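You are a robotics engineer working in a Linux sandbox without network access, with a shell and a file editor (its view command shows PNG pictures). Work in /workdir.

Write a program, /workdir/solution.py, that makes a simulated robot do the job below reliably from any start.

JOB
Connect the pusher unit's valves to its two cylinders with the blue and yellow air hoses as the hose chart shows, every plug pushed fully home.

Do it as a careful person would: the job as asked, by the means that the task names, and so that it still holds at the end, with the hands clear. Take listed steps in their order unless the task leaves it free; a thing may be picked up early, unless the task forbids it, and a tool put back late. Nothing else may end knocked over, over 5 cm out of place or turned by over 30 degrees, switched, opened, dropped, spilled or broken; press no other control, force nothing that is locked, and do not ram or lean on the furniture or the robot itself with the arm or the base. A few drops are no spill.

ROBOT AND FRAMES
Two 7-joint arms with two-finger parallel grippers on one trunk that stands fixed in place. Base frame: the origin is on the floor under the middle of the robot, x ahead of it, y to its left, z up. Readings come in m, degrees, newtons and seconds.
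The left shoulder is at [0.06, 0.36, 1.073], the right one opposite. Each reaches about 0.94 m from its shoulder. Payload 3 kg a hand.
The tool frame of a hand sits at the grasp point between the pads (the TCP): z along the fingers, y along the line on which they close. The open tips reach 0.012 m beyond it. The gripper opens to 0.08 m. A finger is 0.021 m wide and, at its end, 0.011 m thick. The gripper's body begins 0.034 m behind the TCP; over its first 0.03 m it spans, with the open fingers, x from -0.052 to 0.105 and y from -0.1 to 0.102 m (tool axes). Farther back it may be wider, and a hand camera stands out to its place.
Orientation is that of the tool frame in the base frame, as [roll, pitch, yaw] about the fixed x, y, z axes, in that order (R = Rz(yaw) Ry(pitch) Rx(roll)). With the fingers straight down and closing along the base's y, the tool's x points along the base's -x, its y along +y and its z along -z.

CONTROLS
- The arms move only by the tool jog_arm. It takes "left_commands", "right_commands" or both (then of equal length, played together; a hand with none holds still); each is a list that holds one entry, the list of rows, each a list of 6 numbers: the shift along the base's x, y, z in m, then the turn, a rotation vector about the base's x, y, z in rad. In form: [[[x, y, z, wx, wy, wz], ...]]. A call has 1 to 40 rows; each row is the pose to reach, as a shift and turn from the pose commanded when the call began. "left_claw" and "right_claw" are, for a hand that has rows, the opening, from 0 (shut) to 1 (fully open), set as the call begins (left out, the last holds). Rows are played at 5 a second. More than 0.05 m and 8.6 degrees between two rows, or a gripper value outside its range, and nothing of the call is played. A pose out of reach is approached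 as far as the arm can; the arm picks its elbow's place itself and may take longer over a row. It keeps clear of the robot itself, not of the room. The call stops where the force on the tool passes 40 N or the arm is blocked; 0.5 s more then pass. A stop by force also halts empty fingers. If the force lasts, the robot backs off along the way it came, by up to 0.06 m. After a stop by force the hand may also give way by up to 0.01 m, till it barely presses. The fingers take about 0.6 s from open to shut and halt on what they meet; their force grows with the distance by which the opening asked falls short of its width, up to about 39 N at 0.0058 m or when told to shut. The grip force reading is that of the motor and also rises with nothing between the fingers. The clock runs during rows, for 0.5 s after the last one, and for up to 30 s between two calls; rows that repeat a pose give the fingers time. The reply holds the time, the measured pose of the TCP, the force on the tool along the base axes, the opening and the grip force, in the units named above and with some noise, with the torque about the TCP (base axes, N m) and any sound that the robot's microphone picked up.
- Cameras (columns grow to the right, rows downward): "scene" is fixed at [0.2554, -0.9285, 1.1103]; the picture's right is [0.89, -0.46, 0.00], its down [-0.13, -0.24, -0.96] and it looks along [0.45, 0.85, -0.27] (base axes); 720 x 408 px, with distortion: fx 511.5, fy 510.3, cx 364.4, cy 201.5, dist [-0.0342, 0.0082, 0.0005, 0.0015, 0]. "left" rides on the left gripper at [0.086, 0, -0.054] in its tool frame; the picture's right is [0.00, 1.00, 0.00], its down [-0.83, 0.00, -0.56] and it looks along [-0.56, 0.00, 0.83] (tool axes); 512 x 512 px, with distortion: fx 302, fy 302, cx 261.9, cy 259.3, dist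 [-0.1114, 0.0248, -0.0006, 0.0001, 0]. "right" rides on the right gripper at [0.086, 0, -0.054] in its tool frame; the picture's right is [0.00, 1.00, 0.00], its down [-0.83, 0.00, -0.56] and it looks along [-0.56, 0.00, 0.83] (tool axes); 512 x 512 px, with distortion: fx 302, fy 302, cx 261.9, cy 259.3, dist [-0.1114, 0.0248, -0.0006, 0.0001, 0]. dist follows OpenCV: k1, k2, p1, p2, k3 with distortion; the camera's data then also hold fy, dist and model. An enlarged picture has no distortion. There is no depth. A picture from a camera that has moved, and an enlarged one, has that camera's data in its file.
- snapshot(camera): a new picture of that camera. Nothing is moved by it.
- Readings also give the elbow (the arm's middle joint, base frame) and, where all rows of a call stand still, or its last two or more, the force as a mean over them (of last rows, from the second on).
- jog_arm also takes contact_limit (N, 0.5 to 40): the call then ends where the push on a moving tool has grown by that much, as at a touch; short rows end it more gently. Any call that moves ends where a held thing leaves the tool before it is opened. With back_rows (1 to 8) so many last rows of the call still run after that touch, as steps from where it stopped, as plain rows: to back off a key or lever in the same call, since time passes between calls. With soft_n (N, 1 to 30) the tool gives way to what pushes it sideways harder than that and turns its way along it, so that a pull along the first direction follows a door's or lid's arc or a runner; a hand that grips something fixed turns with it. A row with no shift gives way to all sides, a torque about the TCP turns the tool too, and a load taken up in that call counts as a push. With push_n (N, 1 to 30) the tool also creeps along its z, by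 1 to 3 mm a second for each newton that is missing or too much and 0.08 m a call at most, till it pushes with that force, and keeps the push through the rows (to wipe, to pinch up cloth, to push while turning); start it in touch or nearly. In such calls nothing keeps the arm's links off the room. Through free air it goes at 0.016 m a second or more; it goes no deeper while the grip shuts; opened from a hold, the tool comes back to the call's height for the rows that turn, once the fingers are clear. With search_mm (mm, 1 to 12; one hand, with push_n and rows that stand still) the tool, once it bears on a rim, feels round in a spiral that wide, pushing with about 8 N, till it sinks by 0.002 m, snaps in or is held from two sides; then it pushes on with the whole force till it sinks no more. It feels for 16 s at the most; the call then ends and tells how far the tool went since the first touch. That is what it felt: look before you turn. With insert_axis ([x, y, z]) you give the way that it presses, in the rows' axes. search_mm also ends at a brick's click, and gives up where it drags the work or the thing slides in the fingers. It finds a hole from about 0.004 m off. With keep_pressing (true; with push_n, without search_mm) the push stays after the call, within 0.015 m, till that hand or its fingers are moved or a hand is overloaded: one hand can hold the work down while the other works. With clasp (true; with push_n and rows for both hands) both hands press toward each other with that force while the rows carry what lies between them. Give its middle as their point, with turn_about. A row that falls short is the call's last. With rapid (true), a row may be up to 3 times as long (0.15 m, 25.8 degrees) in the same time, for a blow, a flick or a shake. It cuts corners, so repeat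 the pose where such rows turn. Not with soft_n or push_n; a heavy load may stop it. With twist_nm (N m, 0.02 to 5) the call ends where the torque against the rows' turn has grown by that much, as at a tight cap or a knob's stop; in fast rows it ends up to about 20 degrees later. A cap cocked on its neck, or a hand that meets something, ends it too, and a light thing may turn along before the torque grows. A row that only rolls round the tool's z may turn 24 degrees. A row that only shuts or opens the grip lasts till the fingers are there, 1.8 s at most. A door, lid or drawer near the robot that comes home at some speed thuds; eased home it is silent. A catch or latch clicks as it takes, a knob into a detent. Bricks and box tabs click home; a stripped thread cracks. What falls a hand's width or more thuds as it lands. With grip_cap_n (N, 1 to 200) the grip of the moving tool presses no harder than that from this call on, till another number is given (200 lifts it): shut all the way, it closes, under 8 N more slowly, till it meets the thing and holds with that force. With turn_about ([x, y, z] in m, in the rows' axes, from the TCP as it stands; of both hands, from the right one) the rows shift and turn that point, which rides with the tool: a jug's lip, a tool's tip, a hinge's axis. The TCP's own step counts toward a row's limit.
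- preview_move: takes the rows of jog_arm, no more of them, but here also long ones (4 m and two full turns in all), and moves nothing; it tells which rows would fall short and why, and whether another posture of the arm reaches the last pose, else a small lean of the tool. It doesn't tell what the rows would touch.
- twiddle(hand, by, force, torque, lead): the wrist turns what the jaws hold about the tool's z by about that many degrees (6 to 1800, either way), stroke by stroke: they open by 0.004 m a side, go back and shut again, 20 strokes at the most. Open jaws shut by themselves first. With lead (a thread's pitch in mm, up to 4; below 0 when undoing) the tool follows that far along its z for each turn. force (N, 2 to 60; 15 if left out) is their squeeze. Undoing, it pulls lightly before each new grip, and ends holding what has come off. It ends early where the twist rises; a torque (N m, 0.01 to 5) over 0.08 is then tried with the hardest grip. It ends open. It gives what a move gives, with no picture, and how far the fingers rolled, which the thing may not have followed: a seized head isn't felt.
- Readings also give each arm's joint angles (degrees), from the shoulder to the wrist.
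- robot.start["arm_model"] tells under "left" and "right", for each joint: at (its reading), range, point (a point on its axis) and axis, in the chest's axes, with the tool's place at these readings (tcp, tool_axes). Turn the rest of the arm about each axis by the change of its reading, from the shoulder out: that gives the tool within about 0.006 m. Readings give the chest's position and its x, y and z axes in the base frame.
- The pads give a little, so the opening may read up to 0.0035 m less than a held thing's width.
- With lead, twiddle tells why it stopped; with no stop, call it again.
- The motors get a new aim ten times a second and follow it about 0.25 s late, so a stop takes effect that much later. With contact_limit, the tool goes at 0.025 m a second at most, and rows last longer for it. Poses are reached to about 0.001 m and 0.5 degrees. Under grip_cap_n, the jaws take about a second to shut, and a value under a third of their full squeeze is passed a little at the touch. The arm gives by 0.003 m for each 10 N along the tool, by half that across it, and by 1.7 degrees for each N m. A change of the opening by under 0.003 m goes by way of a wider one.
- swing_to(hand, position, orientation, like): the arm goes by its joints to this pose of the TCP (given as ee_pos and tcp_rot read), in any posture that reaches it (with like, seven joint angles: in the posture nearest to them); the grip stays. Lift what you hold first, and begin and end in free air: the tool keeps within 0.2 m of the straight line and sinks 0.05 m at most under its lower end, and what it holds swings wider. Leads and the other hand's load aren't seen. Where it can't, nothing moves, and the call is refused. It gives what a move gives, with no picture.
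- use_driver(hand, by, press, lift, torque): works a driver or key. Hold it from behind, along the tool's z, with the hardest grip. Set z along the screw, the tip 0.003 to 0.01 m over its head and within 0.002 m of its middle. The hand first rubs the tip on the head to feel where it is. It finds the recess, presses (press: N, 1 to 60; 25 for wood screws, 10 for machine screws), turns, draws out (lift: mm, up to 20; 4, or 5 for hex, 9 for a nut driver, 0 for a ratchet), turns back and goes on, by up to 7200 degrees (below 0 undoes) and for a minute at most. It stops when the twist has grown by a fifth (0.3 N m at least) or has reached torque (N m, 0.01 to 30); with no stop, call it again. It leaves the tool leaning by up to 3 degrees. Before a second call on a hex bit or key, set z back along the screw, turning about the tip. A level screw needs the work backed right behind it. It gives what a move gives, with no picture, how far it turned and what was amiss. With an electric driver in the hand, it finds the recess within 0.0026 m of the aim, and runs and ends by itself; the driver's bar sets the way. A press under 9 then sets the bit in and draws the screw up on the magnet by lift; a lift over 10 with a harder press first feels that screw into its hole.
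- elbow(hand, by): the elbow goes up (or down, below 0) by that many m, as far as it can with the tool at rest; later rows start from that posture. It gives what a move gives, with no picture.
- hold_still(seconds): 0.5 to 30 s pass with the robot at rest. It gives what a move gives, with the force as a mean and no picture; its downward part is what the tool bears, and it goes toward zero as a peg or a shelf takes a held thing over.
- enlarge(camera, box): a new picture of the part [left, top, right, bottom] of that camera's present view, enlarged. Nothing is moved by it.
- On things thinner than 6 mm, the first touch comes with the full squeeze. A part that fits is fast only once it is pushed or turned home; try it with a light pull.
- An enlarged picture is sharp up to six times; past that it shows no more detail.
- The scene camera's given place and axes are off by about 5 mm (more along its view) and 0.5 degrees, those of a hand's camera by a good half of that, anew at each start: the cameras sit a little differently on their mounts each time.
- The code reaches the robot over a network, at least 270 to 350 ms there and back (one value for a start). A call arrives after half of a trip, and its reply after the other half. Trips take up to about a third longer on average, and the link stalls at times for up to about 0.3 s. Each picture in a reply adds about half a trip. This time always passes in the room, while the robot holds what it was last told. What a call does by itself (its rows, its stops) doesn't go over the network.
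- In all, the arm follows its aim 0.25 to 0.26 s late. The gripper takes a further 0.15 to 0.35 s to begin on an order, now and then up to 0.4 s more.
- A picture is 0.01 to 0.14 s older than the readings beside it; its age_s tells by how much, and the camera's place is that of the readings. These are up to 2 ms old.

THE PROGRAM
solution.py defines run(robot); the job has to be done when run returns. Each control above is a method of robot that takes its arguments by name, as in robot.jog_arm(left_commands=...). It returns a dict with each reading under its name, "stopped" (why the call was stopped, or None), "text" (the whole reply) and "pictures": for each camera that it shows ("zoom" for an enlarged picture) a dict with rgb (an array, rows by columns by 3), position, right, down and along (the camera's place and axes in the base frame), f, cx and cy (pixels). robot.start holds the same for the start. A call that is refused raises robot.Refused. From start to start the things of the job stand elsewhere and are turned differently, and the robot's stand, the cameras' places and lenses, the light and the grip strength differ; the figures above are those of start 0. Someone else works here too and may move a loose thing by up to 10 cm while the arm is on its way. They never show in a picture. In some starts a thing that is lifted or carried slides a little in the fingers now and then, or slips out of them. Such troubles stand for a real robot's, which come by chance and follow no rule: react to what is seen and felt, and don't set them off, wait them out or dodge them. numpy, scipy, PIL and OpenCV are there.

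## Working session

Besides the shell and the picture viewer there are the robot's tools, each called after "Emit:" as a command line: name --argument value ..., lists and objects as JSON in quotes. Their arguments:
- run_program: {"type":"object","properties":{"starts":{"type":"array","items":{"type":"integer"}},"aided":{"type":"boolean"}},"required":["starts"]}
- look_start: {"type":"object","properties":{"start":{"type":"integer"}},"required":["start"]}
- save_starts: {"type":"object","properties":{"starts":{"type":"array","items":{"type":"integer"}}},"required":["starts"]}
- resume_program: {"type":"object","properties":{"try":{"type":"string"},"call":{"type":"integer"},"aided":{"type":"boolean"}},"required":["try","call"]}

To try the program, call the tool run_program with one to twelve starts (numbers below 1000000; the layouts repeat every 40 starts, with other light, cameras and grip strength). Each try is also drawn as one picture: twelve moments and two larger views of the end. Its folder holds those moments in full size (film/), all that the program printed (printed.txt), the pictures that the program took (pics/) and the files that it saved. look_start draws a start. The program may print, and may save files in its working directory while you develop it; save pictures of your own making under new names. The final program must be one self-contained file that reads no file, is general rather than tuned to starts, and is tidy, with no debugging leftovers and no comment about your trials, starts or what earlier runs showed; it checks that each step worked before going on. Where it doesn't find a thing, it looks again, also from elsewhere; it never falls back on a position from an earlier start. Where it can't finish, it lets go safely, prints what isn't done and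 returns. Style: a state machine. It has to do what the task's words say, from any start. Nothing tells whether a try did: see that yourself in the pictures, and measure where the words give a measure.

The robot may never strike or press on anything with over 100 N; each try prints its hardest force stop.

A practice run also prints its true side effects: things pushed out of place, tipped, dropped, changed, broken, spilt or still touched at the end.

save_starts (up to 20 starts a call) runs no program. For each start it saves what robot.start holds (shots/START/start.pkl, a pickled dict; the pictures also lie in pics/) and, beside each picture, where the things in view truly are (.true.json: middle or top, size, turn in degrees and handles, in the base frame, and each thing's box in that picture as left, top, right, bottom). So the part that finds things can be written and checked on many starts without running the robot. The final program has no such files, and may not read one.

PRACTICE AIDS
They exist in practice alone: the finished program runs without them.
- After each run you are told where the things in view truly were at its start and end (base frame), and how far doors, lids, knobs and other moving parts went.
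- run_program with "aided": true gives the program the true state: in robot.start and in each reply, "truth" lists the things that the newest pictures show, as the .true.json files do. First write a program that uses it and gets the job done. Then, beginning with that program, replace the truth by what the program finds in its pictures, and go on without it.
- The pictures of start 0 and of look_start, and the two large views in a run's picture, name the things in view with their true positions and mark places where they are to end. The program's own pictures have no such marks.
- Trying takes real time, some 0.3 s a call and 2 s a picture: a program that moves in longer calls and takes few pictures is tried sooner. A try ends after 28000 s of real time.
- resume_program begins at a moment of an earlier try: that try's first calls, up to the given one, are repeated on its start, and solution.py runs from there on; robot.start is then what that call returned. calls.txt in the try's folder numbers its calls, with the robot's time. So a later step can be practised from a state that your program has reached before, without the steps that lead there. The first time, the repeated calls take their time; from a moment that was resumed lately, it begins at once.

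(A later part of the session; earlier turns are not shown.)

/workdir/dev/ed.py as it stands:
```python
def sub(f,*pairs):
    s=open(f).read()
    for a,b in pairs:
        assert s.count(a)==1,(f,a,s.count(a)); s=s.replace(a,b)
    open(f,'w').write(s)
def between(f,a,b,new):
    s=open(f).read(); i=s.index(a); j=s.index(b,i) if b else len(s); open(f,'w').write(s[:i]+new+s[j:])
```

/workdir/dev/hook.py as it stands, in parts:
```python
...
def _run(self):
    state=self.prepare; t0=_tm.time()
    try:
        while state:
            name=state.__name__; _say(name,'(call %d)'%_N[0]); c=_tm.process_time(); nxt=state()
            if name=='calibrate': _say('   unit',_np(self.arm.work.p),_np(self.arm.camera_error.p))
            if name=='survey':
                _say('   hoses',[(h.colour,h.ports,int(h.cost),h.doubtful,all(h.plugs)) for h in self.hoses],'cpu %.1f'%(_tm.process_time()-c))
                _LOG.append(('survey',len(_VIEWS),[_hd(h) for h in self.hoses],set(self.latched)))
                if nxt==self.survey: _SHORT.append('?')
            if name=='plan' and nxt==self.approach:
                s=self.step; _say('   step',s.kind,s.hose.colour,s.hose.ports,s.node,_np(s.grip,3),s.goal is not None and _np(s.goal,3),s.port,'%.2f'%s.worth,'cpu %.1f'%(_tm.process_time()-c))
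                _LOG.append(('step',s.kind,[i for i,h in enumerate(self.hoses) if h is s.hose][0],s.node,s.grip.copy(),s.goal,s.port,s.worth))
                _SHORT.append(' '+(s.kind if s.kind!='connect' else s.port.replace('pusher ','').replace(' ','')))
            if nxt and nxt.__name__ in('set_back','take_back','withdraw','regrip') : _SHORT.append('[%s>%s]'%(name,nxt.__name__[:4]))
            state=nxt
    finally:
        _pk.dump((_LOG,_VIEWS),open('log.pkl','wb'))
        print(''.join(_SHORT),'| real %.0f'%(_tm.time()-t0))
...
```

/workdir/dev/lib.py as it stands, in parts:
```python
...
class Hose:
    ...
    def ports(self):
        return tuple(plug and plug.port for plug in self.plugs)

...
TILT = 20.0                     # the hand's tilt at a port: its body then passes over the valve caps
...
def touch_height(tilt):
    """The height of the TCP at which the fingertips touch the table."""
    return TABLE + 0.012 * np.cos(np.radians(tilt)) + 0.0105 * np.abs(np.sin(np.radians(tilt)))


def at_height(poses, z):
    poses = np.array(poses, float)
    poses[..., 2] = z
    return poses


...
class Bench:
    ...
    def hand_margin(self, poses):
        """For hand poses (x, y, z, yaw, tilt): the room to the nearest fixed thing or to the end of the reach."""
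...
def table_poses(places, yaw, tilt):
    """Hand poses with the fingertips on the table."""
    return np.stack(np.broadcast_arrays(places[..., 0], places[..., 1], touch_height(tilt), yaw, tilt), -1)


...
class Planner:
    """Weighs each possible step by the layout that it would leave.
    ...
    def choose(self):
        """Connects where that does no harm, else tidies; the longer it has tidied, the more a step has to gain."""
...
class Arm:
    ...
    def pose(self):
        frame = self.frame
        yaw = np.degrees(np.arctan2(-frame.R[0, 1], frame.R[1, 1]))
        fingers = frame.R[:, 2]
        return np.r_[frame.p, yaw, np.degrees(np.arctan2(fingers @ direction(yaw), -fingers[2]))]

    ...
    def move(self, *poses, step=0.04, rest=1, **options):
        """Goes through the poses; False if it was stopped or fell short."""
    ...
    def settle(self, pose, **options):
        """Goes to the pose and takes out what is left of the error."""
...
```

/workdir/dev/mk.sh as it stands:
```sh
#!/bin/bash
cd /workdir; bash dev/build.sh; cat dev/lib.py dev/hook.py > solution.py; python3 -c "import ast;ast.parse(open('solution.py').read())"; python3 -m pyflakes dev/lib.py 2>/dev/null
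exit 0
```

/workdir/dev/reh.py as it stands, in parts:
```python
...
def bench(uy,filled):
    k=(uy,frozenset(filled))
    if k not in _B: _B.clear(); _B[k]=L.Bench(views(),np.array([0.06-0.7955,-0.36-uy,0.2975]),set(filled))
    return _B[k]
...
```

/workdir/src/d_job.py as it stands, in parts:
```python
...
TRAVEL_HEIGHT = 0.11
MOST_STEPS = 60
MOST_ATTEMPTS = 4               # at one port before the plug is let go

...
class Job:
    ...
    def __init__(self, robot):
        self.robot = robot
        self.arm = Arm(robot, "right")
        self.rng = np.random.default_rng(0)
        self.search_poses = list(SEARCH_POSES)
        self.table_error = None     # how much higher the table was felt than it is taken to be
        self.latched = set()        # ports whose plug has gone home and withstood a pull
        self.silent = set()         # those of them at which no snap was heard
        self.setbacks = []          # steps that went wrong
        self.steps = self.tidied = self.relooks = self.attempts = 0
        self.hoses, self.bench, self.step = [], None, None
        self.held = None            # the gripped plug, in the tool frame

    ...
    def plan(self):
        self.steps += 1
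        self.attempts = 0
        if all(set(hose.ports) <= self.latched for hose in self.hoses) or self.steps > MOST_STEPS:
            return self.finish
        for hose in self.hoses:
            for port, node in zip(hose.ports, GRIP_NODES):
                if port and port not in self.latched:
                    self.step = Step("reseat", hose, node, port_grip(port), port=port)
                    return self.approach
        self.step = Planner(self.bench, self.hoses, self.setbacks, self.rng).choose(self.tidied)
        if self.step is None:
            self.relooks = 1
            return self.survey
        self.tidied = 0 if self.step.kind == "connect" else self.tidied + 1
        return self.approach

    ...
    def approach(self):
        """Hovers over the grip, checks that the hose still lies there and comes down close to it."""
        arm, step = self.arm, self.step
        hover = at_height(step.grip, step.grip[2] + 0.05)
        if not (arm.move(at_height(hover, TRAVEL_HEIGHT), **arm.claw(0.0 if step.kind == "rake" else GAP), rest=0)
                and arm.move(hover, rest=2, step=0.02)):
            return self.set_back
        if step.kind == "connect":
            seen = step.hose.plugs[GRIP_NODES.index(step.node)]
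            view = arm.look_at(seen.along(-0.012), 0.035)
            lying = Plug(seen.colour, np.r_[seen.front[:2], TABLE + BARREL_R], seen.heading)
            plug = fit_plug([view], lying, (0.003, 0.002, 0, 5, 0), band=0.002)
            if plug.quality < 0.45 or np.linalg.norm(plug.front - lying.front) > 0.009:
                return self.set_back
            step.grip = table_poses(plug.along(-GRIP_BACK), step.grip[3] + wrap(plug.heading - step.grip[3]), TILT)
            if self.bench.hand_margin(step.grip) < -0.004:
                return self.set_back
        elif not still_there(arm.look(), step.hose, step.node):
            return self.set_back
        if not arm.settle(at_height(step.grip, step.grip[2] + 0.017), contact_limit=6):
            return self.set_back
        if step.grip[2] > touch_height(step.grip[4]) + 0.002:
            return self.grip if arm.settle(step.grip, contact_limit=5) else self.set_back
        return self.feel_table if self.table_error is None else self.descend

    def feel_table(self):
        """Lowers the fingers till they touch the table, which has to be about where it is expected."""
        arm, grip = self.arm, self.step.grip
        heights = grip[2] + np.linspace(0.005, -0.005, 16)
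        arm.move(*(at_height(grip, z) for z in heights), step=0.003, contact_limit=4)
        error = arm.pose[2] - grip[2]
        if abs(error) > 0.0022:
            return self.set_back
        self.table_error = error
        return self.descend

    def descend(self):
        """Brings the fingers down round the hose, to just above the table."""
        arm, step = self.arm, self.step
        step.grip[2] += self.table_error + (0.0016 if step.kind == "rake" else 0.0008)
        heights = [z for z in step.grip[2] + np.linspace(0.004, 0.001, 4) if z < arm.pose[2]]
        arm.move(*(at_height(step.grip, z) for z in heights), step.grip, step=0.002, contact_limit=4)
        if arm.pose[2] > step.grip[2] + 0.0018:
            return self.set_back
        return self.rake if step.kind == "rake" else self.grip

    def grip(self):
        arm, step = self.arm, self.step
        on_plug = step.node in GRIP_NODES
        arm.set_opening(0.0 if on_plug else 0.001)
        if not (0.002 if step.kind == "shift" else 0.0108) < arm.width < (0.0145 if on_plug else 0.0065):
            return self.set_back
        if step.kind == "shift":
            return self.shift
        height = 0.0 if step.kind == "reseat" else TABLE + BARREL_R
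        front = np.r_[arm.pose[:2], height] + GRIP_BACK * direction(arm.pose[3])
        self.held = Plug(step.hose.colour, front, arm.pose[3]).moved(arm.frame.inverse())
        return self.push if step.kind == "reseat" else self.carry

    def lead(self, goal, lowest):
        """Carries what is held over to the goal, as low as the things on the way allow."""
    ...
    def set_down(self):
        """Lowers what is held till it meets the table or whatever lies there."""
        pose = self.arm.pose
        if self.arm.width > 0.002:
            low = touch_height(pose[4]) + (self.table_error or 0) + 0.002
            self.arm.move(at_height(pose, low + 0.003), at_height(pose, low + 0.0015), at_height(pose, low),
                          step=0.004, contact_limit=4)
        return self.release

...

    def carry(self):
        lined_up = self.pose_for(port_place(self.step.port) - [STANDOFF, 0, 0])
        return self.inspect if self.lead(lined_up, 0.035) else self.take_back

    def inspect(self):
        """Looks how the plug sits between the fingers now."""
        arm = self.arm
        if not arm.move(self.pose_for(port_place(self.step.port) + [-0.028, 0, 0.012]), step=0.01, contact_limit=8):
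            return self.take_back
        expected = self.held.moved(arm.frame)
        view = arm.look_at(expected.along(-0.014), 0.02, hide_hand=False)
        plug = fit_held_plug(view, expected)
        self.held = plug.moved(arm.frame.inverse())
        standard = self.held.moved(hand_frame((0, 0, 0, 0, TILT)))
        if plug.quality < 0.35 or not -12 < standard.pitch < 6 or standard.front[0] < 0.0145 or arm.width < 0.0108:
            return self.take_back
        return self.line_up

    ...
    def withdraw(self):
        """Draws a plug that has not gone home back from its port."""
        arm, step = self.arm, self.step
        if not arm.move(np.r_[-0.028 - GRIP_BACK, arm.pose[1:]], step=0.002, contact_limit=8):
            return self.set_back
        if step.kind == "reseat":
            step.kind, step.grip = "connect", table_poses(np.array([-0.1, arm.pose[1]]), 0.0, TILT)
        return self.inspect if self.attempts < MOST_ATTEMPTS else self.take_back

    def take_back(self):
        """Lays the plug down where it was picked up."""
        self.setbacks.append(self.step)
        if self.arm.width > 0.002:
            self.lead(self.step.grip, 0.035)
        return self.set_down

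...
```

```bash
cd /workdir; cat > /tmp/e.py <<'EOF'
import sys; sys.path.insert(0,'dev')
from ed import *
f='src/d_job.py'
sub(f,("""        self.steps = self.tidied = self.relooks = self.attempts = 0
""","""        self.tidied = []            # the tidying steps since the last connection
        self.steps = self.relooks = self.attempts = 0
"""),
("""        self.step = Planner(self.bench, self.hoses, self.setbacks, self.rng).choose(self.tidied)
""","""        self.step = Planner(self.bench, self.hoses, self.setbacks, self.tidied, self.rng).choose()
"""),
("""        self.tidied = 0 if self.step.kind == "connect" else self.tidied + 1
""","""        self.tidied = [] if self.step.kind == "connect" else self.tidied + [self.step]
"""),
("""            if self.bench.hand_margin(step.grip) < -0.004:
                return self.set_back
""","""            step.goal = step.grip.copy()
            if self.bench.hand_margin(step.grip) < -0.004:
                return self.set_back
"""),
("""        if step.grip[2] > touch_height(step.grip[4]) + 0.002:
            return self.grip if arm.settle(step.grip, contact_limit=5) else self.set_back
        return self.feel_table if self.table_error is None else self.descend
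""","""        if step.kind == "reseat":
            return self.grip if arm.settle(step.grip, contact_limit=5) else self.set_back
        on_table = step.grip[2] < touch_height(step.grip[4]) + 0.002
        return self.feel_table if on_table and not self.table_felt else self.descend
"""),
("""        self.table_error = None     # how much higher the table was felt than it is taken to be
""","""        self.table_felt = False
        self.table_error = 0.0      # how much higher the table was felt than it is taken to be
"""),
("""        self.table_error = error
""","""        self.table_felt, self.table_error = True, error
"""),
("""        \"\"\"Brings the fingers down round the hose, to just above the table.\"\"\"
""","""        \"\"\"Brings the fingers down round the hose, to just above what it lies on.\"\"\"
"""),
("""        return self.push if step.kind == "reseat" else self.carry
""","""        return self.push if step.kind == "reseat" else self.lift if len(step.via) else self.carry
"""),
("""        pose = self.arm.pose
        if self.arm.width > 0.002:
            low = touch_height(pose[4]) + (self.table_error or 0) + 0.002
""","""        pose = self.arm.pose
        if self.arm.width > 0.002:
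            low = self.step.goal[2] + self.table_error + 0.002
"""),
("""    def carry(self):
""","""    def lift(self):
        \"\"\"Lifts the hose by its plug till it hangs free, unless something holds it down.\"\"\"
        arm = self.arm
        arm.move(*self.step.via[:2], step=0.015, contact_limit=8)
        return self.take_back if arm.reply["stopped"] else self.lay_out

    def lay_out(self):
        \"\"\"Brings the hanging hose over its lane and lays it down there, the tail first.\"\"\"
        arm, step = self.arm, self.step
        arm.move(*step.via[2:4], step=0.012, rest=6)
        if arm.width > LEAST_WIDTH:
            arm.move(*step.via[4:], step=0.02, rest=0)
        step.goal = at_height(step.via[-1], touch_height(TILT))
        return self.carry if arm.width > LEAST_WIDTH else self.release

    def carry(self):
"""),
("""            step.kind, step.grip = "connect", table_poses(np.array([-0.1, arm.pose[1]]), 0.0, TILT)
""","""            step.kind, step.goal = "connect", table_poses(np.array([-0.1, arm.pose[1]]), 0.0, TILT)
"""),
("""        \"\"\"Lays the plug down where it was picked up.\"\"\"
""","""        \"\"\"Lays the plug down where it came from.\"\"\"
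"""),
("""            self.lead(self.step.grip, 0.035)
""","""            self.lead(self.step.goal, 0.035)
"""),
("""MOST_STEPS = 60
""","""LEAST_WIDTH = 0.0108            # the opening reads more than this while the fingers hold a barrel
MOST_STEPS = 60
"""))
s=open(f).read().replace("else 0.0108)","else LEAST_WIDTH)").replace("arm.width < 0.0108","arm.width < LEAST_WIDTH"); open(f,'w').write(s)
sub('dev/hook.py',("""_LOG.append(('step',s.kind,[i for i,h in enumerate(self.hoses) if h is s.hose][0],s.node,s.grip.copy(),s.goal,s.port,s.worth))""",
"""_LOG.append(('step',s.kind+'L'*bool(len(s.via)),[i for i,h in enumerate(self.hoses) if h is s.hose][0],s.node,s.grip.copy(),s.goal,s.port,s.worth))"""),
("""_SHORT.append(' '+(s.kind if s.kind!='connect' else s.port.replace('pusher ','').replace(' ','')))""",
"""_SHORT.append(' '+('tpTP'[(s.node in (2,32))+2*bool(s.hose.ports[0])] if s.kind=='shift' else s.kind if s.kind!='connect' else s.port.replace('pusher ','').replace(' ','')+'^'*bool(len(s.via))))"""))
EOF
python3 /tmp/e.py; bash dev/mk.sh; grep -n "0.0108\|step.grip" src/d_job.py
```

```text
13:LEAST_WIDTH = 0.0108            # the opening reads more than this while the fingers hold a barrel
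122:        hover = at_height(step.grip, step.grip[2] + 0.05)
133:            step.grip = table_poses(plug.along(-GRIP_BACK), step.grip[3] + wrap(plug.heading - step.grip[3]), TILT)
134:            step.goal = step.grip.copy()
135:            if self.bench.hand_margin(step.grip) < -0.004:
139:        if not arm.settle(at_height(step.grip, step.grip[2] + 0.017), contact_limit=6):
142:            return self.grip if arm.settle(step.grip, contact_limit=5) else self.set_back
143:        on_table = step.grip[2] < touch_height(step.grip[4]) + 0.002
148:        arm, grip = self.arm, self.step.grip
160:        step.grip[2] += self.table_error + (0.0016 if step.kind == "rake" else 0.0008)
161:        heights = [z for z in step.grip[2] + np.linspace(0.004, 0.001, 4) if z < arm.pose[2]]
162:        arm.move(*(at_height(step.grip, z) for z in heights), step.grip, step=0.002, contact_limit=4)
163:        if arm.pose[2] > step.grip[2] + 0.0018:
289:        step.kind, step.grip = "reseat", port_grip(step.port)
291:        return self.grip if arm.settle(step.grip, contact_limit=5) else self.set_back
```

Emit:
run_program --starts '[30,31,32,33]'

```text
start 30: the program ran to its end; ended at 1028 s after 331 calls; force stops 0; side effects: none; picture: runs/020_start30/film.png
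truly, at the start (base frame, m): blue air hose middle [0.717, -0.269, 0.747]; blue hose plug middle [0.789, -0.091, 0.747], turned 162.0 degrees; blue hose plug middle [0.653, -0.45, 0.747], turned -18.0 degrees; yellow air hose middle [0.731, -0.093, 0.743]; yellow hose plug middle [0.731, 0.098, 0.747], turned -7.0 degrees; yellow hose plug middle [0.765, -0.281, 0.747], turned -165.0 degrees; blue air hose middle [0.679, -0.095, 0.743]; blue hose plug middle [0.675, 0.097, 0.747], turned 2.0 degrees; blue hose plug middle [0.669, -0.287, 0.747], turned 174.0 degrees; yellow air hose middle [0.742, -0.196, 0.745]; yellow hose plug middle [0.756, -0.005, 0.747], turned -179.0 degrees; yellow hose plug middle [0.709, -0.385, 0.747], turned -16.0 degrees; guide pillar middle [0.7, 0.225, 0.784], turned 0.0 degrees; guide pillar middle [0.75, 0.225, 0.784], turned 0.0 degrees; guide pillar middle [0.8, 0.225, 0.784], turned 0.0 degrees; thick guide pillar middle [0.85, 0.225, 0.784], turned 0.0 degrees
truly, at the end (base frame, m): blue air hose middle [0.687, -0.093, 0.758]; blue hose plug middle [0.787, -0.065, 0.776], turned -90.0 degrees; blue hose plug middle [0.787, -0.126, 0.776], turned -90.0 degrees; yellow air hose middle [0.692, -0.311, 0.757]; yellow hose plug middle [0.787, -0.385, 0.775], turned 78.0 degrees; yellow hose plug middle [0.787, -0.234, 0.776], turned -94.0 degrees; blue air hose middle [0.688, -0.243, 0.757]; blue hose plug middle [0.787, -0.198, 0.776], turned 83.0 degrees; blue hose plug middle [0.787, -0.295, 0.775], turned -102.0 degrees; yellow air hose middle [0.695, -0.067, 0.762]; yellow hose plug middle [0.787, -0.162, 0.776], turned -90.0 degrees; yellow hose plug middle [0.787, 0.025, 0.776], turned -94.0 degrees; bronze filter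 middle [0.705, -0.62, 0.757], turned 0.0 degrees; bronze filter middle [0.755, -0.62, 0.757], turned 0.0 degrees; bronze filter middle [0.805, -0.62, 0.757], turned 0.0 degrees; pick head body middle [0.625, -0.78, 0.769], turned -84.0 degrees
Done: 1A to pusher 1 OUT.
Done: 1B to pusher 1 BACK.
Done: 2A to pusher 2 OUT.
Done: 2B to pusher 2 BACK.
 rake p 1A^ 1OUT p 1B^[inspect>take] 1B^? 1BACK 2B^ 2BACK 2A^ 2OUT? | real 994

start 31: the program ran to its end; ended at 827 s after 277 calls; force stops 0; side effects: air hose3 a on the floor; air hose3 b on the floor; picture: runs/020_start31/film.png
truly, at the start (base frame, m): blue air hose middle [0.702, -0.023, 0.743]; blue hose plug middle [0.714, 0.168, 0.747], turned 177.0 degrees; blue hose plug middle [0.691, -0.215, 0.747], turned -3.0 degrees; yellow air hose middle [0.596, -0.13, 0.743]; yellow hose plug middle [0.624, 0.06, 0.747], turned 172.0 degrees; yellow hose plug middle [0.569, -0.32, 0.747], turned -8.0 degrees; blue air hose middle [0.654, -0.162, 0.743]; blue hose plug middle [0.661, 0.03, 0.747], turned 178.0 degrees; blue hose plug middle [0.648, -0.354, 0.747], turned -2.0 degrees; yellow air hose middle [0.707, -0.198, 0.743]; yellow hose plug middle [0.732, -0.007, 0.747], turned 173.0 degrees; yellow hose plug middle [0.684, -0.388, 0.747], turned -7.0 degrees; guide pillar middle [0.7, 0.275, 0.784], turned 0.0 degrees; guide pillar middle [0.75, 0.275, 0.784], turned 0.0 degrees; guide pillar middle [0.8, 0.275, 0.784], turned 0.0 degrees; cavity insert middle [0.62, 0.365, 0.752], turned 6.0 degrees
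truly, at the end (base frame, m): blue air hose middle [0.687, -0.047, 0.758]; blue hose plug middle [0.787, -0.076, 0.776], turned 92.0 degrees; blue hose plug middle [0.787, -0.015, 0.775], turned 93.0 degrees; yellow air hose middle [0.69, -0.258, 0.761]; yellow hose plug middle [0.787, -0.184, 0.776], turned -88.0 degrees; yellow hose plug middle [0.787, -0.335, 0.776], turned -90.0 degrees; blue air hose middle [0.688, -0.195, 0.758]; blue hose plug middle [0.787, -0.245, 0.776], turned 91.0 degrees; blue hose plug middle [0.787, -0.148, 0.776], turned 89.0 degrees; yellow air hose middle [0.364, -0.186, 0.004]; yellow hose plug middle [0.528, -0.285, 0.007], turned 59.0 degrees; yellow hose plug middle [0.208, -0.077, 0.007], turned -144.0 degrees; bronze filter middle [0.705, -0.57, 0.757], turned 0.0 degrees; bronze filter middle [0.755, -0.57, 0.757], turned 0.0 degrees; bronze filter middle [0.805, -0.57, 0.757], turned 0.0 degrees; pick head body middle [0.625, -0.73, 0.769], turned -84.0 degrees
Done: 1A to pusher 1 OUT.
Not done: the hose from 1B to pusher 1 BACK.
Done: 2A to pusher 2 OUT.
Done: 2B to pusher 2 BACK.
 rake 2A^ 2OUT 2B^ 2BACK p 1A^ 1OUT 1B^[inspect>take]??? | real 802

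start 32: the program ran to its end; ended at 825 s after 276 calls; force stops 0; side effects: none; picture: runs/020_start32/film.png
truly, at the start (base frame, m): blue air hose middle [0.629, -0.287, 0.743]; blue hose plug middle [0.564, -0.106, 0.747], turned -159.0 degrees; blue hose plug middle [0.68, -0.471, 0.747], turned 11.0 degrees; yellow air hose middle [0.624, -0.159, 0.745]; yellow hose plug middle [0.607, 0.029, 0.747], turned -165.0 degrees; yellow hose plug middle [0.59, -0.346, 0.747], turned -30.0 degrees; blue air hose middle [0.728, -0.245, 0.743]; blue hose plug middle [0.781, -0.063, 0.747], turned 157.0 degrees; blue hose plug middle [0.725, -0.433, 0.747], turned 10.0 degrees; yellow air hose middle [0.713, -0.088, 0.745]; yellow hose plug middle [0.703, 0.1, 0.747], turned 175.0 degrees; yellow hose plug middle [0.78, -0.264, 0.747], turned 28.0 degrees; bronze filter middle [0.705, -0.62, 0.757], turned 0.0 degrees; bronze filter middle [0.755, -0.62, 0.757], turned 0.0 degrees; pick head body middle [0.625, -0.78, 0.769], turned -84.0 degrees; bronze filter middle [0.805, -0.62, 0.757], turned 0.0 degrees
truly, at the end (base frame, m): blue air hose middle [0.687, -0.096, 0.759]; blue hose plug middle [0.787, -0.126, 0.776], turned -90.0 degrees; blue hose plug middle [0.787, -0.065, 0.776], turned -84.0 degrees; yellow air hose middle [0.697, -0.069, 0.757]; yellow hose plug middle [0.787, 0.025, 0.776], turned 87.0 degrees; yellow hose plug middle [0.787, -0.162, 0.776], turned 91.0 degrees; blue air hose middle [0.688, -0.245, 0.758]; blue hose plug middle [0.787, -0.295, 0.776], turned 93.0 degrees; blue hose plug middle [0.787, -0.198, 0.776], turned -145.0 degrees; yellow air hose middle [0.691, -0.311, 0.759]; yellow hose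 plug middle [0.787, -0.234, 0.776], turned -90.0 degrees; yellow hose plug middle [0.787, -0.385, 0.776], turned -89.0 degrees; guide pillar middle [0.7, 0.225, 0.784], turned 0.0 degrees; guide pillar middle [0.75, 0.225, 0.784], turned 0.0 degrees; guide pillar middle [0.8, 0.225, 0.784], turned 0.0 degrees; thick guide pillar middle [0.85, 0.225, 0.784], turned 0.0 degrees
Done: 1A to pusher 1 OUT.
Done: 1B to pusher 1 BACK.
Done: 2A to pusher 2 OUT.
Done: 2B to pusher 2 BACK.
 rake p 2B^ 2BACK 1B^ 1BACK 1A^ 1OUT 2A^ 2OUT | real 773

start 33: the program ran to its end; ended at 865 s after 290 calls; force stops 0; side effects: none; picture: runs/020_start33/film.png
truly, at the start (base frame, m): blue air hose middle [0.637, -0.082, 0.743]; blue hose plug middle [0.71, 0.095, 0.747], turned 156.0 degrees; blue hose plug middle [0.581, -0.265, 0.747], turned -14.0 degrees; yellow air hose middle [0.752, -0.283, 0.743]; yellow hose plug middle [0.764, -0.091, 0.747], turned 176.0 degrees; yellow hose plug middle [0.741, -0.475, 0.747], turned -4.0 degrees; blue air hose middle [0.664, -0.143, 0.745]; blue hose plug middle [0.593, 0.028, 0.747], turned -130.0 degrees; blue hose plug middle [0.659, -0.329, 0.747], turned -16.0 degrees; yellow air hose middle [0.715, -0.255, 0.743]; yellow hose plug middle [0.725, -0.063, 0.747], turned 177.0 degrees; yellow hose plug middle [0.706, -0.447, 0.747], turned -3.0 degrees; guide pillar middle [0.7, 0.225, 0.784], turned 0.0 degrees; guide pillar middle [0.75, 0.225, 0.784], turned 0.0 degrees; guide pillar middle [0.8, 0.225, 0.784], turned 0.0 degrees; thick guide pillar middle [0.85, 0.225, 0.784], turned 0.0 degrees
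truly, at the end (base frame, m): blue air hose middle [0.688, -0.244, 0.758]; blue hose plug middle [0.787, -0.295, 0.776], turned 89.0 degrees; blue hose plug middle [0.787, -0.198, 0.776], turned 92.0 degrees; yellow air hose middle [0.695, -0.071, 0.762]; yellow hose plug middle [0.787, 0.025, 0.775], turned -81.0 degrees; yellow hose plug middle [0.787, -0.162, 0.776], turned 94.0 degrees; blue air hose middle [0.687, -0.096, 0.757]; blue hose plug middle [0.787, -0.126, 0.776], turned 89.0 degrees; blue hose plug middle [0.787, -0.065, 0.776], turned 91.0 degrees; yellow air hose middle [0.691, -0.308, 0.758]; yellow hose plug middle [0.787, -0.385, 0.776], turned 90.0 degrees; yellow hose plug middle [0.787, -0.234, 0.776], turned 90.0 degrees; bronze filter middle [0.705, -0.62, 0.757], turned 0.0 degrees; bronze filter middle [0.755, -0.62, 0.757], turned 0.0 degrees; bronze filter middle [0.805, -0.62, 0.757], turned 0.0 degrees; pick head body middle [0.625, -0.78, 0.769], turned -84.0 degrees
Done: 1A to pusher 1 OUT.
Done: 1B to pusher 1 BACK.
Done: 2A to pusher 2 OUT.
Done: 2B to pusher 2 BACK.
 rake 2B^ 2BACK rake 2A^ p 2OUT 1A^ 1OUT 1B^ 1BACK | real 819
```

```bash
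cd /workdir; tail -75 runs/020_start31/log.txt | cut -c1-200 | head -60; grep -h "held:" runs/020_*/log.txt
```

```text
plan (call 226)
   step connect 1 (None, None) 2 [-0.13, -0.256, -0.02, -103.163, 20.0] False 1B -1.90 cpu 1.8
approach (call 226)
   play 227 15 -> [-0.1303, -0.2558, 0.11] [-103.2, 20.0] at [-0.1314, -0.2567, 0.1108] [-103.2, 20.1] w 0.0221 F [0.8, 0.6, 0.6] {'right_claw': 0.27499999999999997} t 676.1  
   play 228 7 -> [-0.1303, -0.2558, 0.0299] [-103.2, 20.0] at [-0.1293, -0.2555, 0.029] [-103.0, 19.7] w 0.0221 F [0.0, -0.3, -1.0] {} t 678.4  
   view 56 call 229
   fit: d [-0.7, 1.0, 0.0] tip [-0.7, 0.9, 0.0] dh -0.5 dp 0.0 q 0.82
   play 230 6 -> [-0.129, -0.2554, -0.0031] [-103.7, 20.0] at [-0.1298, -0.2553, -0.003] [-103.9, 20.0] w 0.0221 F [-0.3, -0.4, 0.0] {'contact_limit': 6} t 681.4  
   play 231 3 -> [-0.129, -0.2554, -0.0031] [-103.7, 20.0] at [-0.1287, -0.2557, -0.0024] [-103.6, 20.2] w 0.0221 F [0.5, -0.5, 1.0] {'contact_limit': 6} t 682.9  
   play 232 3 -> [-0.129, -0.2554, -0.0031] [-103.7, 20.0] at [-0.1292, -0.2548, -0.0035] [-103.6, 19.9] w 0.0221 F [-0.4, 0.0, -0.7] {'contact_limit': 6} t 684.3  
descend (call 232)
   play 233 11 -> [-0.129, -0.2554, -0.0194] [-103.7, 20.0] at [-0.1276, -0.2533, -0.0187] [-103.7, 19.9] w 0.0221 F [0.2, 0.3, 0.3] {'contact_limit': 4} t 687.3  
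grip (call 233)
   play 234 4 -> [-0.1276, -0.2533, -0.0187] [-103.7, 19.9] at [-0.1286, -0.2538, -0.0191] [-103.6, 20.2] w 0.0129 F [-0.5, -0.1, 0.3] {'right_claw': 0.0} t 688.9  
lift (call 234)
   play 235 26 -> [-0.1303, -0.2558, 0.35] [-103.2, 20.0] at [-0.1287, -0.2576, 0.3499] [-103.6, 19.9] w 0.0127 F [-0.3, 0.4, 0.0] {'contact_limit': 8} t 704.7  
lay_out (call 235)
   play 236 34 -> [-0.1524, 0.1469, 0.35] [-86.9, -8.0] at [-0.1529, 0.1483, 0.3495] [-86.3, -8.2] w 0.0127 F [-0.2, 0.6, -0.8] {} t 713.1  
   play 237 12 -> [-0.155, 0.218, 0.35] [-84.0, -20.0] at [-0.1546, 0.2173, 0.351] [-84.2, -20.0] w 0.0127 F [0.8, -0.4, -0.2] {} t 717.1  
   play 238 30 -> [-0.155, -0.017, 0.04] [-48.0, 20.0] at [-0.1548, -0.0161, 0.041] [-48.3, 20.1] w 0.0127 F [0.3, 1.0, -0.2] {} t 723.9  
carry (call 238)
   play 239 8 -> [-0.073, 0.018, 0.035] [0.0, 20.2] at [-0.0756, 0.017, 0.0329] [0.0, 20.6] w 0.0127 F [-0.6, 0.6, -0.6] {'contact_limit': 10} t 728.5  
inspect (call 239)
   play 240 5 -> [-0.046, 0.018, 0.0209] [0.0, 20.2] at [-0.0452, 0.0172, 0.0215] [0.0, 20.2] w 0.0127 F [-0.7, 0.1, -0.6] {'contact_limit': 8} t 730.8  
   view 57 call 241
   held: d [-0.1, -0.0, 1.3] tip [-0.2, -0.0, 2.9] dp 6.9 q 0.67
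take_back (call 241)
   play 242 9 -> [-0.155, -0.017, 0.035] [-48.0, 20.0] at [-0.1542, -0.016, 0.0357] [-47.7, 19.4] w 0.0127 F [0.1, 0.5, -0.4] {'contact_limit': 10} t 738.2  
set_down (call 242)
   play 243 16 -> [-0.1542, -0.016, -0.0182] [-47.7, 19.4] at [-0.1545, -0.0146, -0.016] [-47.6, 19.5] w 0.0127 F [-1.1, -0.4, 2.6] {'contact_limit': 4} t 742.1 stopped in row 15 (right hand): the for
release (call 243)
   play 244 4 -> [-0.1545, -0.0146, -0.016] [-47.6, 19.5] at [-0.1545, -0.0147, -0.0171] [-47.6, 19.5] w 0.0219 F [0.2, 0.4, 0.2] {'right_claw': 0.27499999999999997} t 744.1  
   play 245 10 -> [-0.1545, -0.0147, 0.11] [-47.6, 19.5] at [-0.1545, -0.0144, 0.1108] [-47.5, 19.5] w 0.0219 F [-0.1, -0.1, -0.4] {} t 747.0  thud, thud
survey (call 245)
   play 246 8 -> [-0.17, -0.22, 0.235] [0.0, 0.0] at [-0.17, -0.2207, 0.2336] [-0.2, 0.1] w 0.08 F [-0.5, 0.3, -0.7] {'right_claw': 1.0} t 749.4  
   view 58 call 247
   play 248 5 -> [-0.1, -0.08, 0.21] [0.0, -15.0] at [-0.1016, -0.0788, 0.2098] [-0.1, -15.1] w 0.08 F [0.1, -0.3, 0.3] {'right_claw': 1.0} t 751.8  
   view 59 call 249
   play 250 5 -> [-0.1, 0.08, 0.21] [0.0, -15.0] at [-0.0992, 0.0804, 0.2128] [-0.1, -15.1] w 0.08 F [0.4, -0.1, 1.5] {'right_claw': 1.0} t 754.3  
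   view 60 call 251
   play 252 5 -> [-0.17, 0.22, 0.235] [0.0, 0.0] at [-0.1687, 0.2216, 0.2334] [0.4, 0.1] w 0.08 F [-0.3, 0.9, -0.2] {'right_claw': 1.0} t 756.6  
   view 61 call 253
   hoses [(0, ('1A', 'pusher 1 OUT'), 15, False, True), (0, ('2A', 'pusher 2 OUT'), 15, False, True), (1, ('2B', 'pusher 2 BACK'), 13, False, True)] cpu 15.0
survey (call 253)
   play 254 3 -> [-0.1874, 0.2174, 0.2494] [-9.9, 0.0] at [-0.1883, 0.2144, 0.2495] [-9.9, 0.2] w 0.08 F [0.0, -1.0, 0.0] {'right_claw': 1.0} t 773.3  
   view 62 call 255
   play 256 5 -> [-0.0908, 0.1115, 0.2173] [5.2, -15.0] at [-0.0898, 0.1126, 0.216] [5.0, -15.3] w 0.08 F [-1.1, 0.3, -0.9] {'right_claw': 1.0} t 775.7  
   view 63 call 257
   play 258 7 -> [-0.1017, -0.0917, 0.224] [9.3, -15.0] at [-0.1011, -0.0951, 0.2263] [9.2, -14.8] w 0.08 F [0.4, 0.3, 1.1] {'right_claw': 1.0} t 778.5  
   view 64 call 259
   play 260 5 -> [-0.1892, -0.2048, 0.2394] [14.6, 0.0] at [-0.1903, -0.2008, 0.2386] [14.8, 0.2] w 0.08 F [0.2, -0.8, 0.3] {'right_claw': 1.0} t 780.8  
   view 65 call 261
   hoses [(0, ('1A', 'pusher 1 OUT'), 16, False, True), (0, ('pusher 2 OUT', '2A'), 16, False, True), (1, ('2B', 'pusher 2 BACK'), 15, False, True)] cpu 15.8
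survey (call 261)
   play 262 2 -> [-0.179, -0.2076, 0.2204] [12.6, 0.0] at [-0.1776, -0.2081, 0.22] [12.7, -0.4] w 0.08 F [-0.7, -0.1, 0.0] {'right_claw': 1.0} t 798.0  
   view 66 call 263
   play 264 5 -> [-0.1212, -0.0631, 0.2022] [6.3, -15.0] at [-0.1204, -0.0635, 0.2007] [6.6, -14.8] w 0.08 F [0.1, 0.2, 0.0] {'right_claw': 1.0} t 800.5  
   view 67 call 265
   play 266 5 -> [-0.1184, 0.0643, 0.228] [7.5, -15.0] at [-0.1206, 0.0619, 0.2291] [7.1, -15.0] w 0.08 F [-0.6, -0.1, 0.1] {'right_claw': 1.0} t 803.5  
   view 68 call 267
   held: d [-0.0, 0.2, 1.4] tip [-0.1, 0.2, 2.4] dp 4.3 q 0.64
   held: d [-0.0, 0.6, -0.8] tip [-0.0, 0.6, -1.6] dp -3.5 q 0.51
   held: d [-0.1, 0.6, 1.8] tip [-0.3, 0.6, 3.8] dp 9.0 q 0.64
   held: d [-0.0, 0.6, -0.4] tip [-0.0, 0.6, -0.2] dp 0.8 q 0.73
   held: d [-0.0, 0.8, -1.0] tip [-0.1, 0.8, -2.1] dp -4.5 q 0.62
   held: d [-0.0, 0.8, -0.6] tip [-0.0, 0.8, -0.6] dp -0.2 q 0.68
   held: d [-0.0, 0.8, -0.6] tip [-0.0, 0.8, -1.1] dp -2.1 q 0.60
   held: d [-0.0, 1.2, -1.6] tip [-0.0, 1.2, -1.2] dp 1.5 q 0.64
   held: d [-0.0, 0.4, -0.2] tip [-0.0, 0.4, -0.9] dp -3.2 q 0.58
   held: d [-0.0, -0.1, -0.7] tip [-0.0, -0.1, -0.2] dp 2.4 q 0.71
   held: d [-0.0, -0.5, -0.6] tip [-0.1, -0.5, -1.5] dp -4.0 q 0.59
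   held: d [-0.0, -0.1, -0.4] tip [-0.0, -0.1, -1.0] dp -2.5 q 0.73
   held: d [-0.0, -0.5, -0.6] tip [-0.0, -0.5, -0.1] dp 2.4 q 0.70
   held: d [-0.0, -0.4, 1.3] tip [-0.0, -0.4, 1.8] dp 1.9 q 0.59
   held: d [-0.0, -0.3, -0.2] tip [-0.0, -0.3, -0.7] dp -2.1 q 0.59
   held: d [-0.1, -0.0, 1.3] tip [-0.2, -0.0, 2.9] dp 6.9 q 0.67
   held: d [-0.0, 0.8, -0.4] tip [-0.1, 0.8, 0.5] dp 4.0 q 0.80
   held: d [-0.0, 0.8, -0.7] tip [-0.0, 0.8, -0.5] dp 0.9 q 0.69
   held: d [-0.0, 0.6, -1.6] tip [-0.0, 0.6, -1.7] dp -0.4 q 0.69
   held: d [-0.0, 0.8, -1.0] tip [-0.0, 0.8, -1.1] dp -0.6 q 0.66
   held: d [-0.0, 1.0, -0.9] tip [-0.0, 1.0, -0.7] dp 0.6 q 0.73
   held: d [-0.0, 1.2, -0.4] tip [-0.0, 1.2, 0.1] dp 1.9 q 0.54
   held: d [0.0, 1.1, -0.9] tip [-0.0, 1.1, -0.9] dp 0.0 q 0.63
   held: d [-0.0, 0.6, -1.5] tip [-0.0, 0.6, -1.1] dp 1.3 q 0.64
   held: d [-0.0, 0.3, -0.8] tip [-0.0, 0.3, -0.9] dp -0.4 q 0.81
   held: d [-0.0, 0.4, -0.6] tip [-0.0, 0.4, -0.7] dp -0.6 q 0.77
   held: d [-0.0, 0.3, -0.1] tip [-0.0, 0.3, -0.4] dp -1.1 q 0.68
   held: d [-0.0, 0.3, -1.0] tip [-0.0, 0.3, -1.2] dp -0.8 q 0.67
   held: d [-0.0, 0.4, -0.9] tip [-0.0, 0.4, -0.7] dp 0.9 q 0.67
   held: d [-0.0, 0.5, 0.6] tip [-0.0, 0.5, 1.1] dp 1.8 q 0.55
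   held: d [-0.0, -0.0, -0.9] tip [-0.0, -0.0, -1.0] dp -0.4 q 0.85
   held: d [-0.0, 0.0, -1.2] tip [-0.0, 0.0, -1.7] dp -2.2 q 0.66
```

```bash
cd /workdir; OMP_NUM_THREADS=1 python3 dev/logv.py runs/020_start31
```

```text
(no output)
```

View /workdir/dev/m.png

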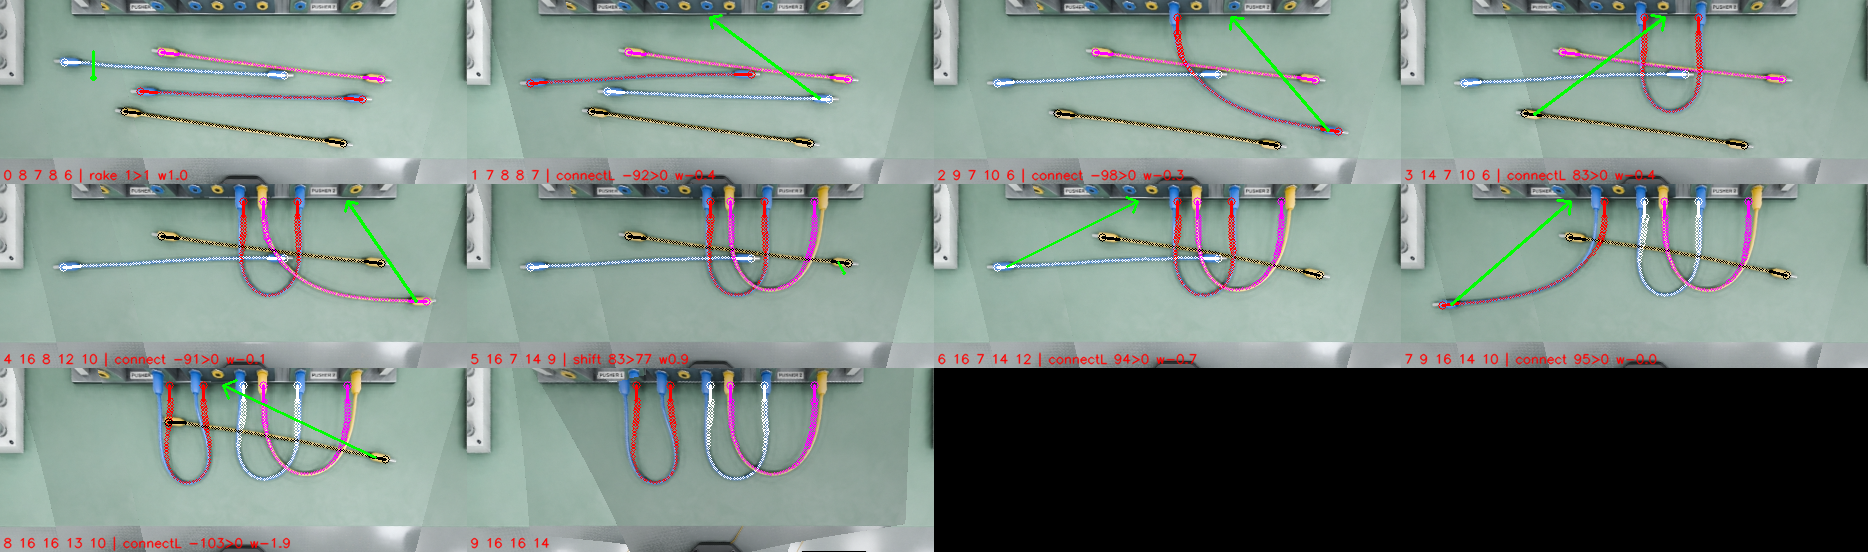

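```bash
cd /workdir; ls runs/020_start31/film; ls runs/020_start31/pics | tail -30 | head -12; python3 - <<'EOF'
import cv2,glob,numpy as np
fs=sorted(glob.glob('runs/020_start31/film/*.png')); print([ (f.split('/')[-1],cv2.imread(f).shape) for f in fs])
EOF
```

```text
00_0s.png
01_25s.png
02_71s.png
03_116s.png
04_158s.png
05_210s.png
06_248s.png
07_322s.png
08_411s.png
09_531s.png
10_676s.png
11_827s.png
290_right.json
290_right.png
292_right.json
292_right.png
294_right.json
294_right.png
296_right.json
296_right.png
298_right.json
298_right.png
300_right.json
300_right.png
[('00_0s.png', (400, 640, 3)), ('01_25s.png', (400, 640, 3)), ('02_71s.png', (400, 640, 3)), ('03_116s.png', (400, 640, 3)), ('04_158s.png', (400, 640, 3)), ('05_210s.png', (400, 640, 3)), ('06_248s.png', (400, 640, 3)), ('07_322s.png', (400, 640, 3)), ('08_411s.png', (400, 640, 3)), ('09_531s.png', (400, 640, 3)), ('10_676s.png', (400, 640, 3)), ('11_827s.png', (400, 640, 3))]
```

```bash
cd /workdir; grep -n -B22 -A22 "^take_back" runs/020_start30/log.txt | cut -c1-190 | grep -v "^.*view" | sed -n 8,40p; OMP_NUM_THREADS=1 python3 dev/logv.py runs/020_start30
```

```text
209-grip (call 136)
210-   play 137 4 -> [-0.1278, -0.3517, -0.0207] [-90.4, 20.2] at [-0.1278, -0.3517, -0.0206] [-90.4, 20.2] w 0.013 F [-0.1, 0.2, 0.7] {'right_claw': 0.0} t 418.3  
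211-lift (call 137)
212-   play 138 27 -> [-0.1267, -0.3, 0.35] [-91.0, 20.0] at [-0.1271, -0.3003, 0.3487] [-90.8, 19.7] w 0.0129 F [0.1, -0.3, -0.9] {'contact_limit': 8} t 434.3  
213-lay_out (call 138)
214-   play 139 34 -> [-0.1628, 0.1003, 0.35] [-85.6, -1.8] at [-0.1632, 0.1, 0.3503] [-85.9, -1.8] w 0.0129 F [0.1, -1.1, 0.0] {} t 441.9  
215-   play 140 16 -> [-0.175, 0.218, 0.35] [-84.0, -20.0] at [-0.1752, 0.2182, 0.3505] [-83.8, -20.1] w 0.0129 F [0.2, 0.4, 0.2] {} t 445.9  
216-   play 141 30 -> [-0.175, -0.017, 0.04] [-48.0, 20.0] at [-0.1735, -0.0157, 0.0404] [-48.3, 19.9] w 0.0129 F [-0.2, -0.5, -0.3] {} t 452.9  
217-carry (call 141)
218-   play 142 9 -> [-0.073, 0.018, 0.035] [0.0, 20.2] at [-0.0743, 0.018, 0.0344] [0.2, 20.6] w 0.0129 F [0.1, 0.7, 0.4] {'contact_limit': 10} t 458.2  
219-inspect (call 142)
220-   play 143 5 -> [-0.046, 0.018, 0.0194] [0.0, 20.2] at [-0.0461, 0.0169, 0.0197] [-0.1, 20.1] w 0.0129 F [-1.1, -0.2, -0.2] {'contact_limit': 8} t 460.5  
222-   held: d [-0.1, 0.6, 1.8] tip [-0.3, 0.6, 3.8] dp 9.0 q 0.64
223:take_back (call 144)
224-   play 145 11 -> [-0.175, -0.017, 0.035] [-48.0, 20.0] at [-0.1747, -0.0168, 0.0358] [-47.7, 20.1] w 0.0129 F [0.2, -0.1, 0.0] {'contact_limit': 10} t 468.6  
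225-set_down (call 145)
226-   play 146 17 -> [-0.1747, -0.0168, -0.0193] [-47.7, 20.1] at [-0.174, -0.0168, -0.0165] [-47.7, 20.0] w 0.0129 F [0.0, -0.3, 0.4] {'contact_limit': 4} t 472.6 stopped in row 16 (right 
227-release (call 146)
228-   play 147 4 -> [-0.174, -0.0168, -0.0165] [-47.7, 20.0] at [-0.1744, -0.0161, -0.0166] [-47.7, 20.0] w 0.0218 F [0.5, 0.8, -0.1] {'right_claw': 0.27499999999999997} t 474.6  
229-   play 148 10 -> [-0.1744, -0.0161, 0.11] [-47.7, 20.0] at [-0.1748, -0.0172, 0.1092] [-47.7, 20.0] w 0.0218 F [0.7, -0.4, 0.1] {} t 477.4  
230-survey (call 148)
231-   play 149 8 -> [-0.17, -0.22, 0.235] [0.0, 0.0] at [-0.1702, -0.219, 0.2365] [-0.2, -0.1] w 0.0798 F [0.1, 0.0, 0.1] {'right_claw': 1.0} t 479.9  
233-   play 151 5 -> [-0.1, -0.08, 0.21] [0.0, -15.0] at [-0.0986, -0.081, 0.209] [-0.1, -15.1] w 0.0798 F [0.1, 0.0, 0.3] {'right_claw': 1.0} t 483.0  
235-   play 153 6 -> [-0.1, 0.08, 0.21] [0.0, -15.0] at [-0.1009, 0.0813, 0.2104] [0.0, -14.8] w 0.0798 F [0.0, 0.3, 0.5] {'right_claw': 1.0} t 485.5  
237-   play 155 5 -> [-0.17, 0.22, 0.235] [0.0, 0.0] at [-0.1695, 0.2181, 0.2345] [0.3, 0.1] w 0.0798 F [-0.3, 0.2, 0.1] {'right_claw': 1.0} t 487.8  
239-   hoses [(0, ('1A', 'pusher 1 OUT'), 16, False, True), (0, (None, None), 9, False, True), (1, (None, None), 10, False, True), (1, (None, None), 7, False, True)] cpu 12.0
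240-plan (call 156)
241-   step connect 1 (None, None) 2 [-0.213, 0.316, -0.02, 67.691, 20.0] False 1B -0.18 cpu 0.1
242-approach (call 156)
243-   play 157 10 -> [-0.2129, 0.3163, 0.11] [67.7, 20.0] at [-0.2138, 0.3171, 0.1098] [67.4, 19.7] w 0.0221 F [0.3, 0.2, 0.6] {'right_claw': 0.27499999999999997} t 503.6  
244-   play 158 6 -> [-0.2129, 0.3163, 0.0299] [67.7, 20.0] at [-0.2127, 0.317, 0.03] [67.8, 19.9] w 0.0221 F [0.2, -0.1, -0.2] {} t 505.7  
```

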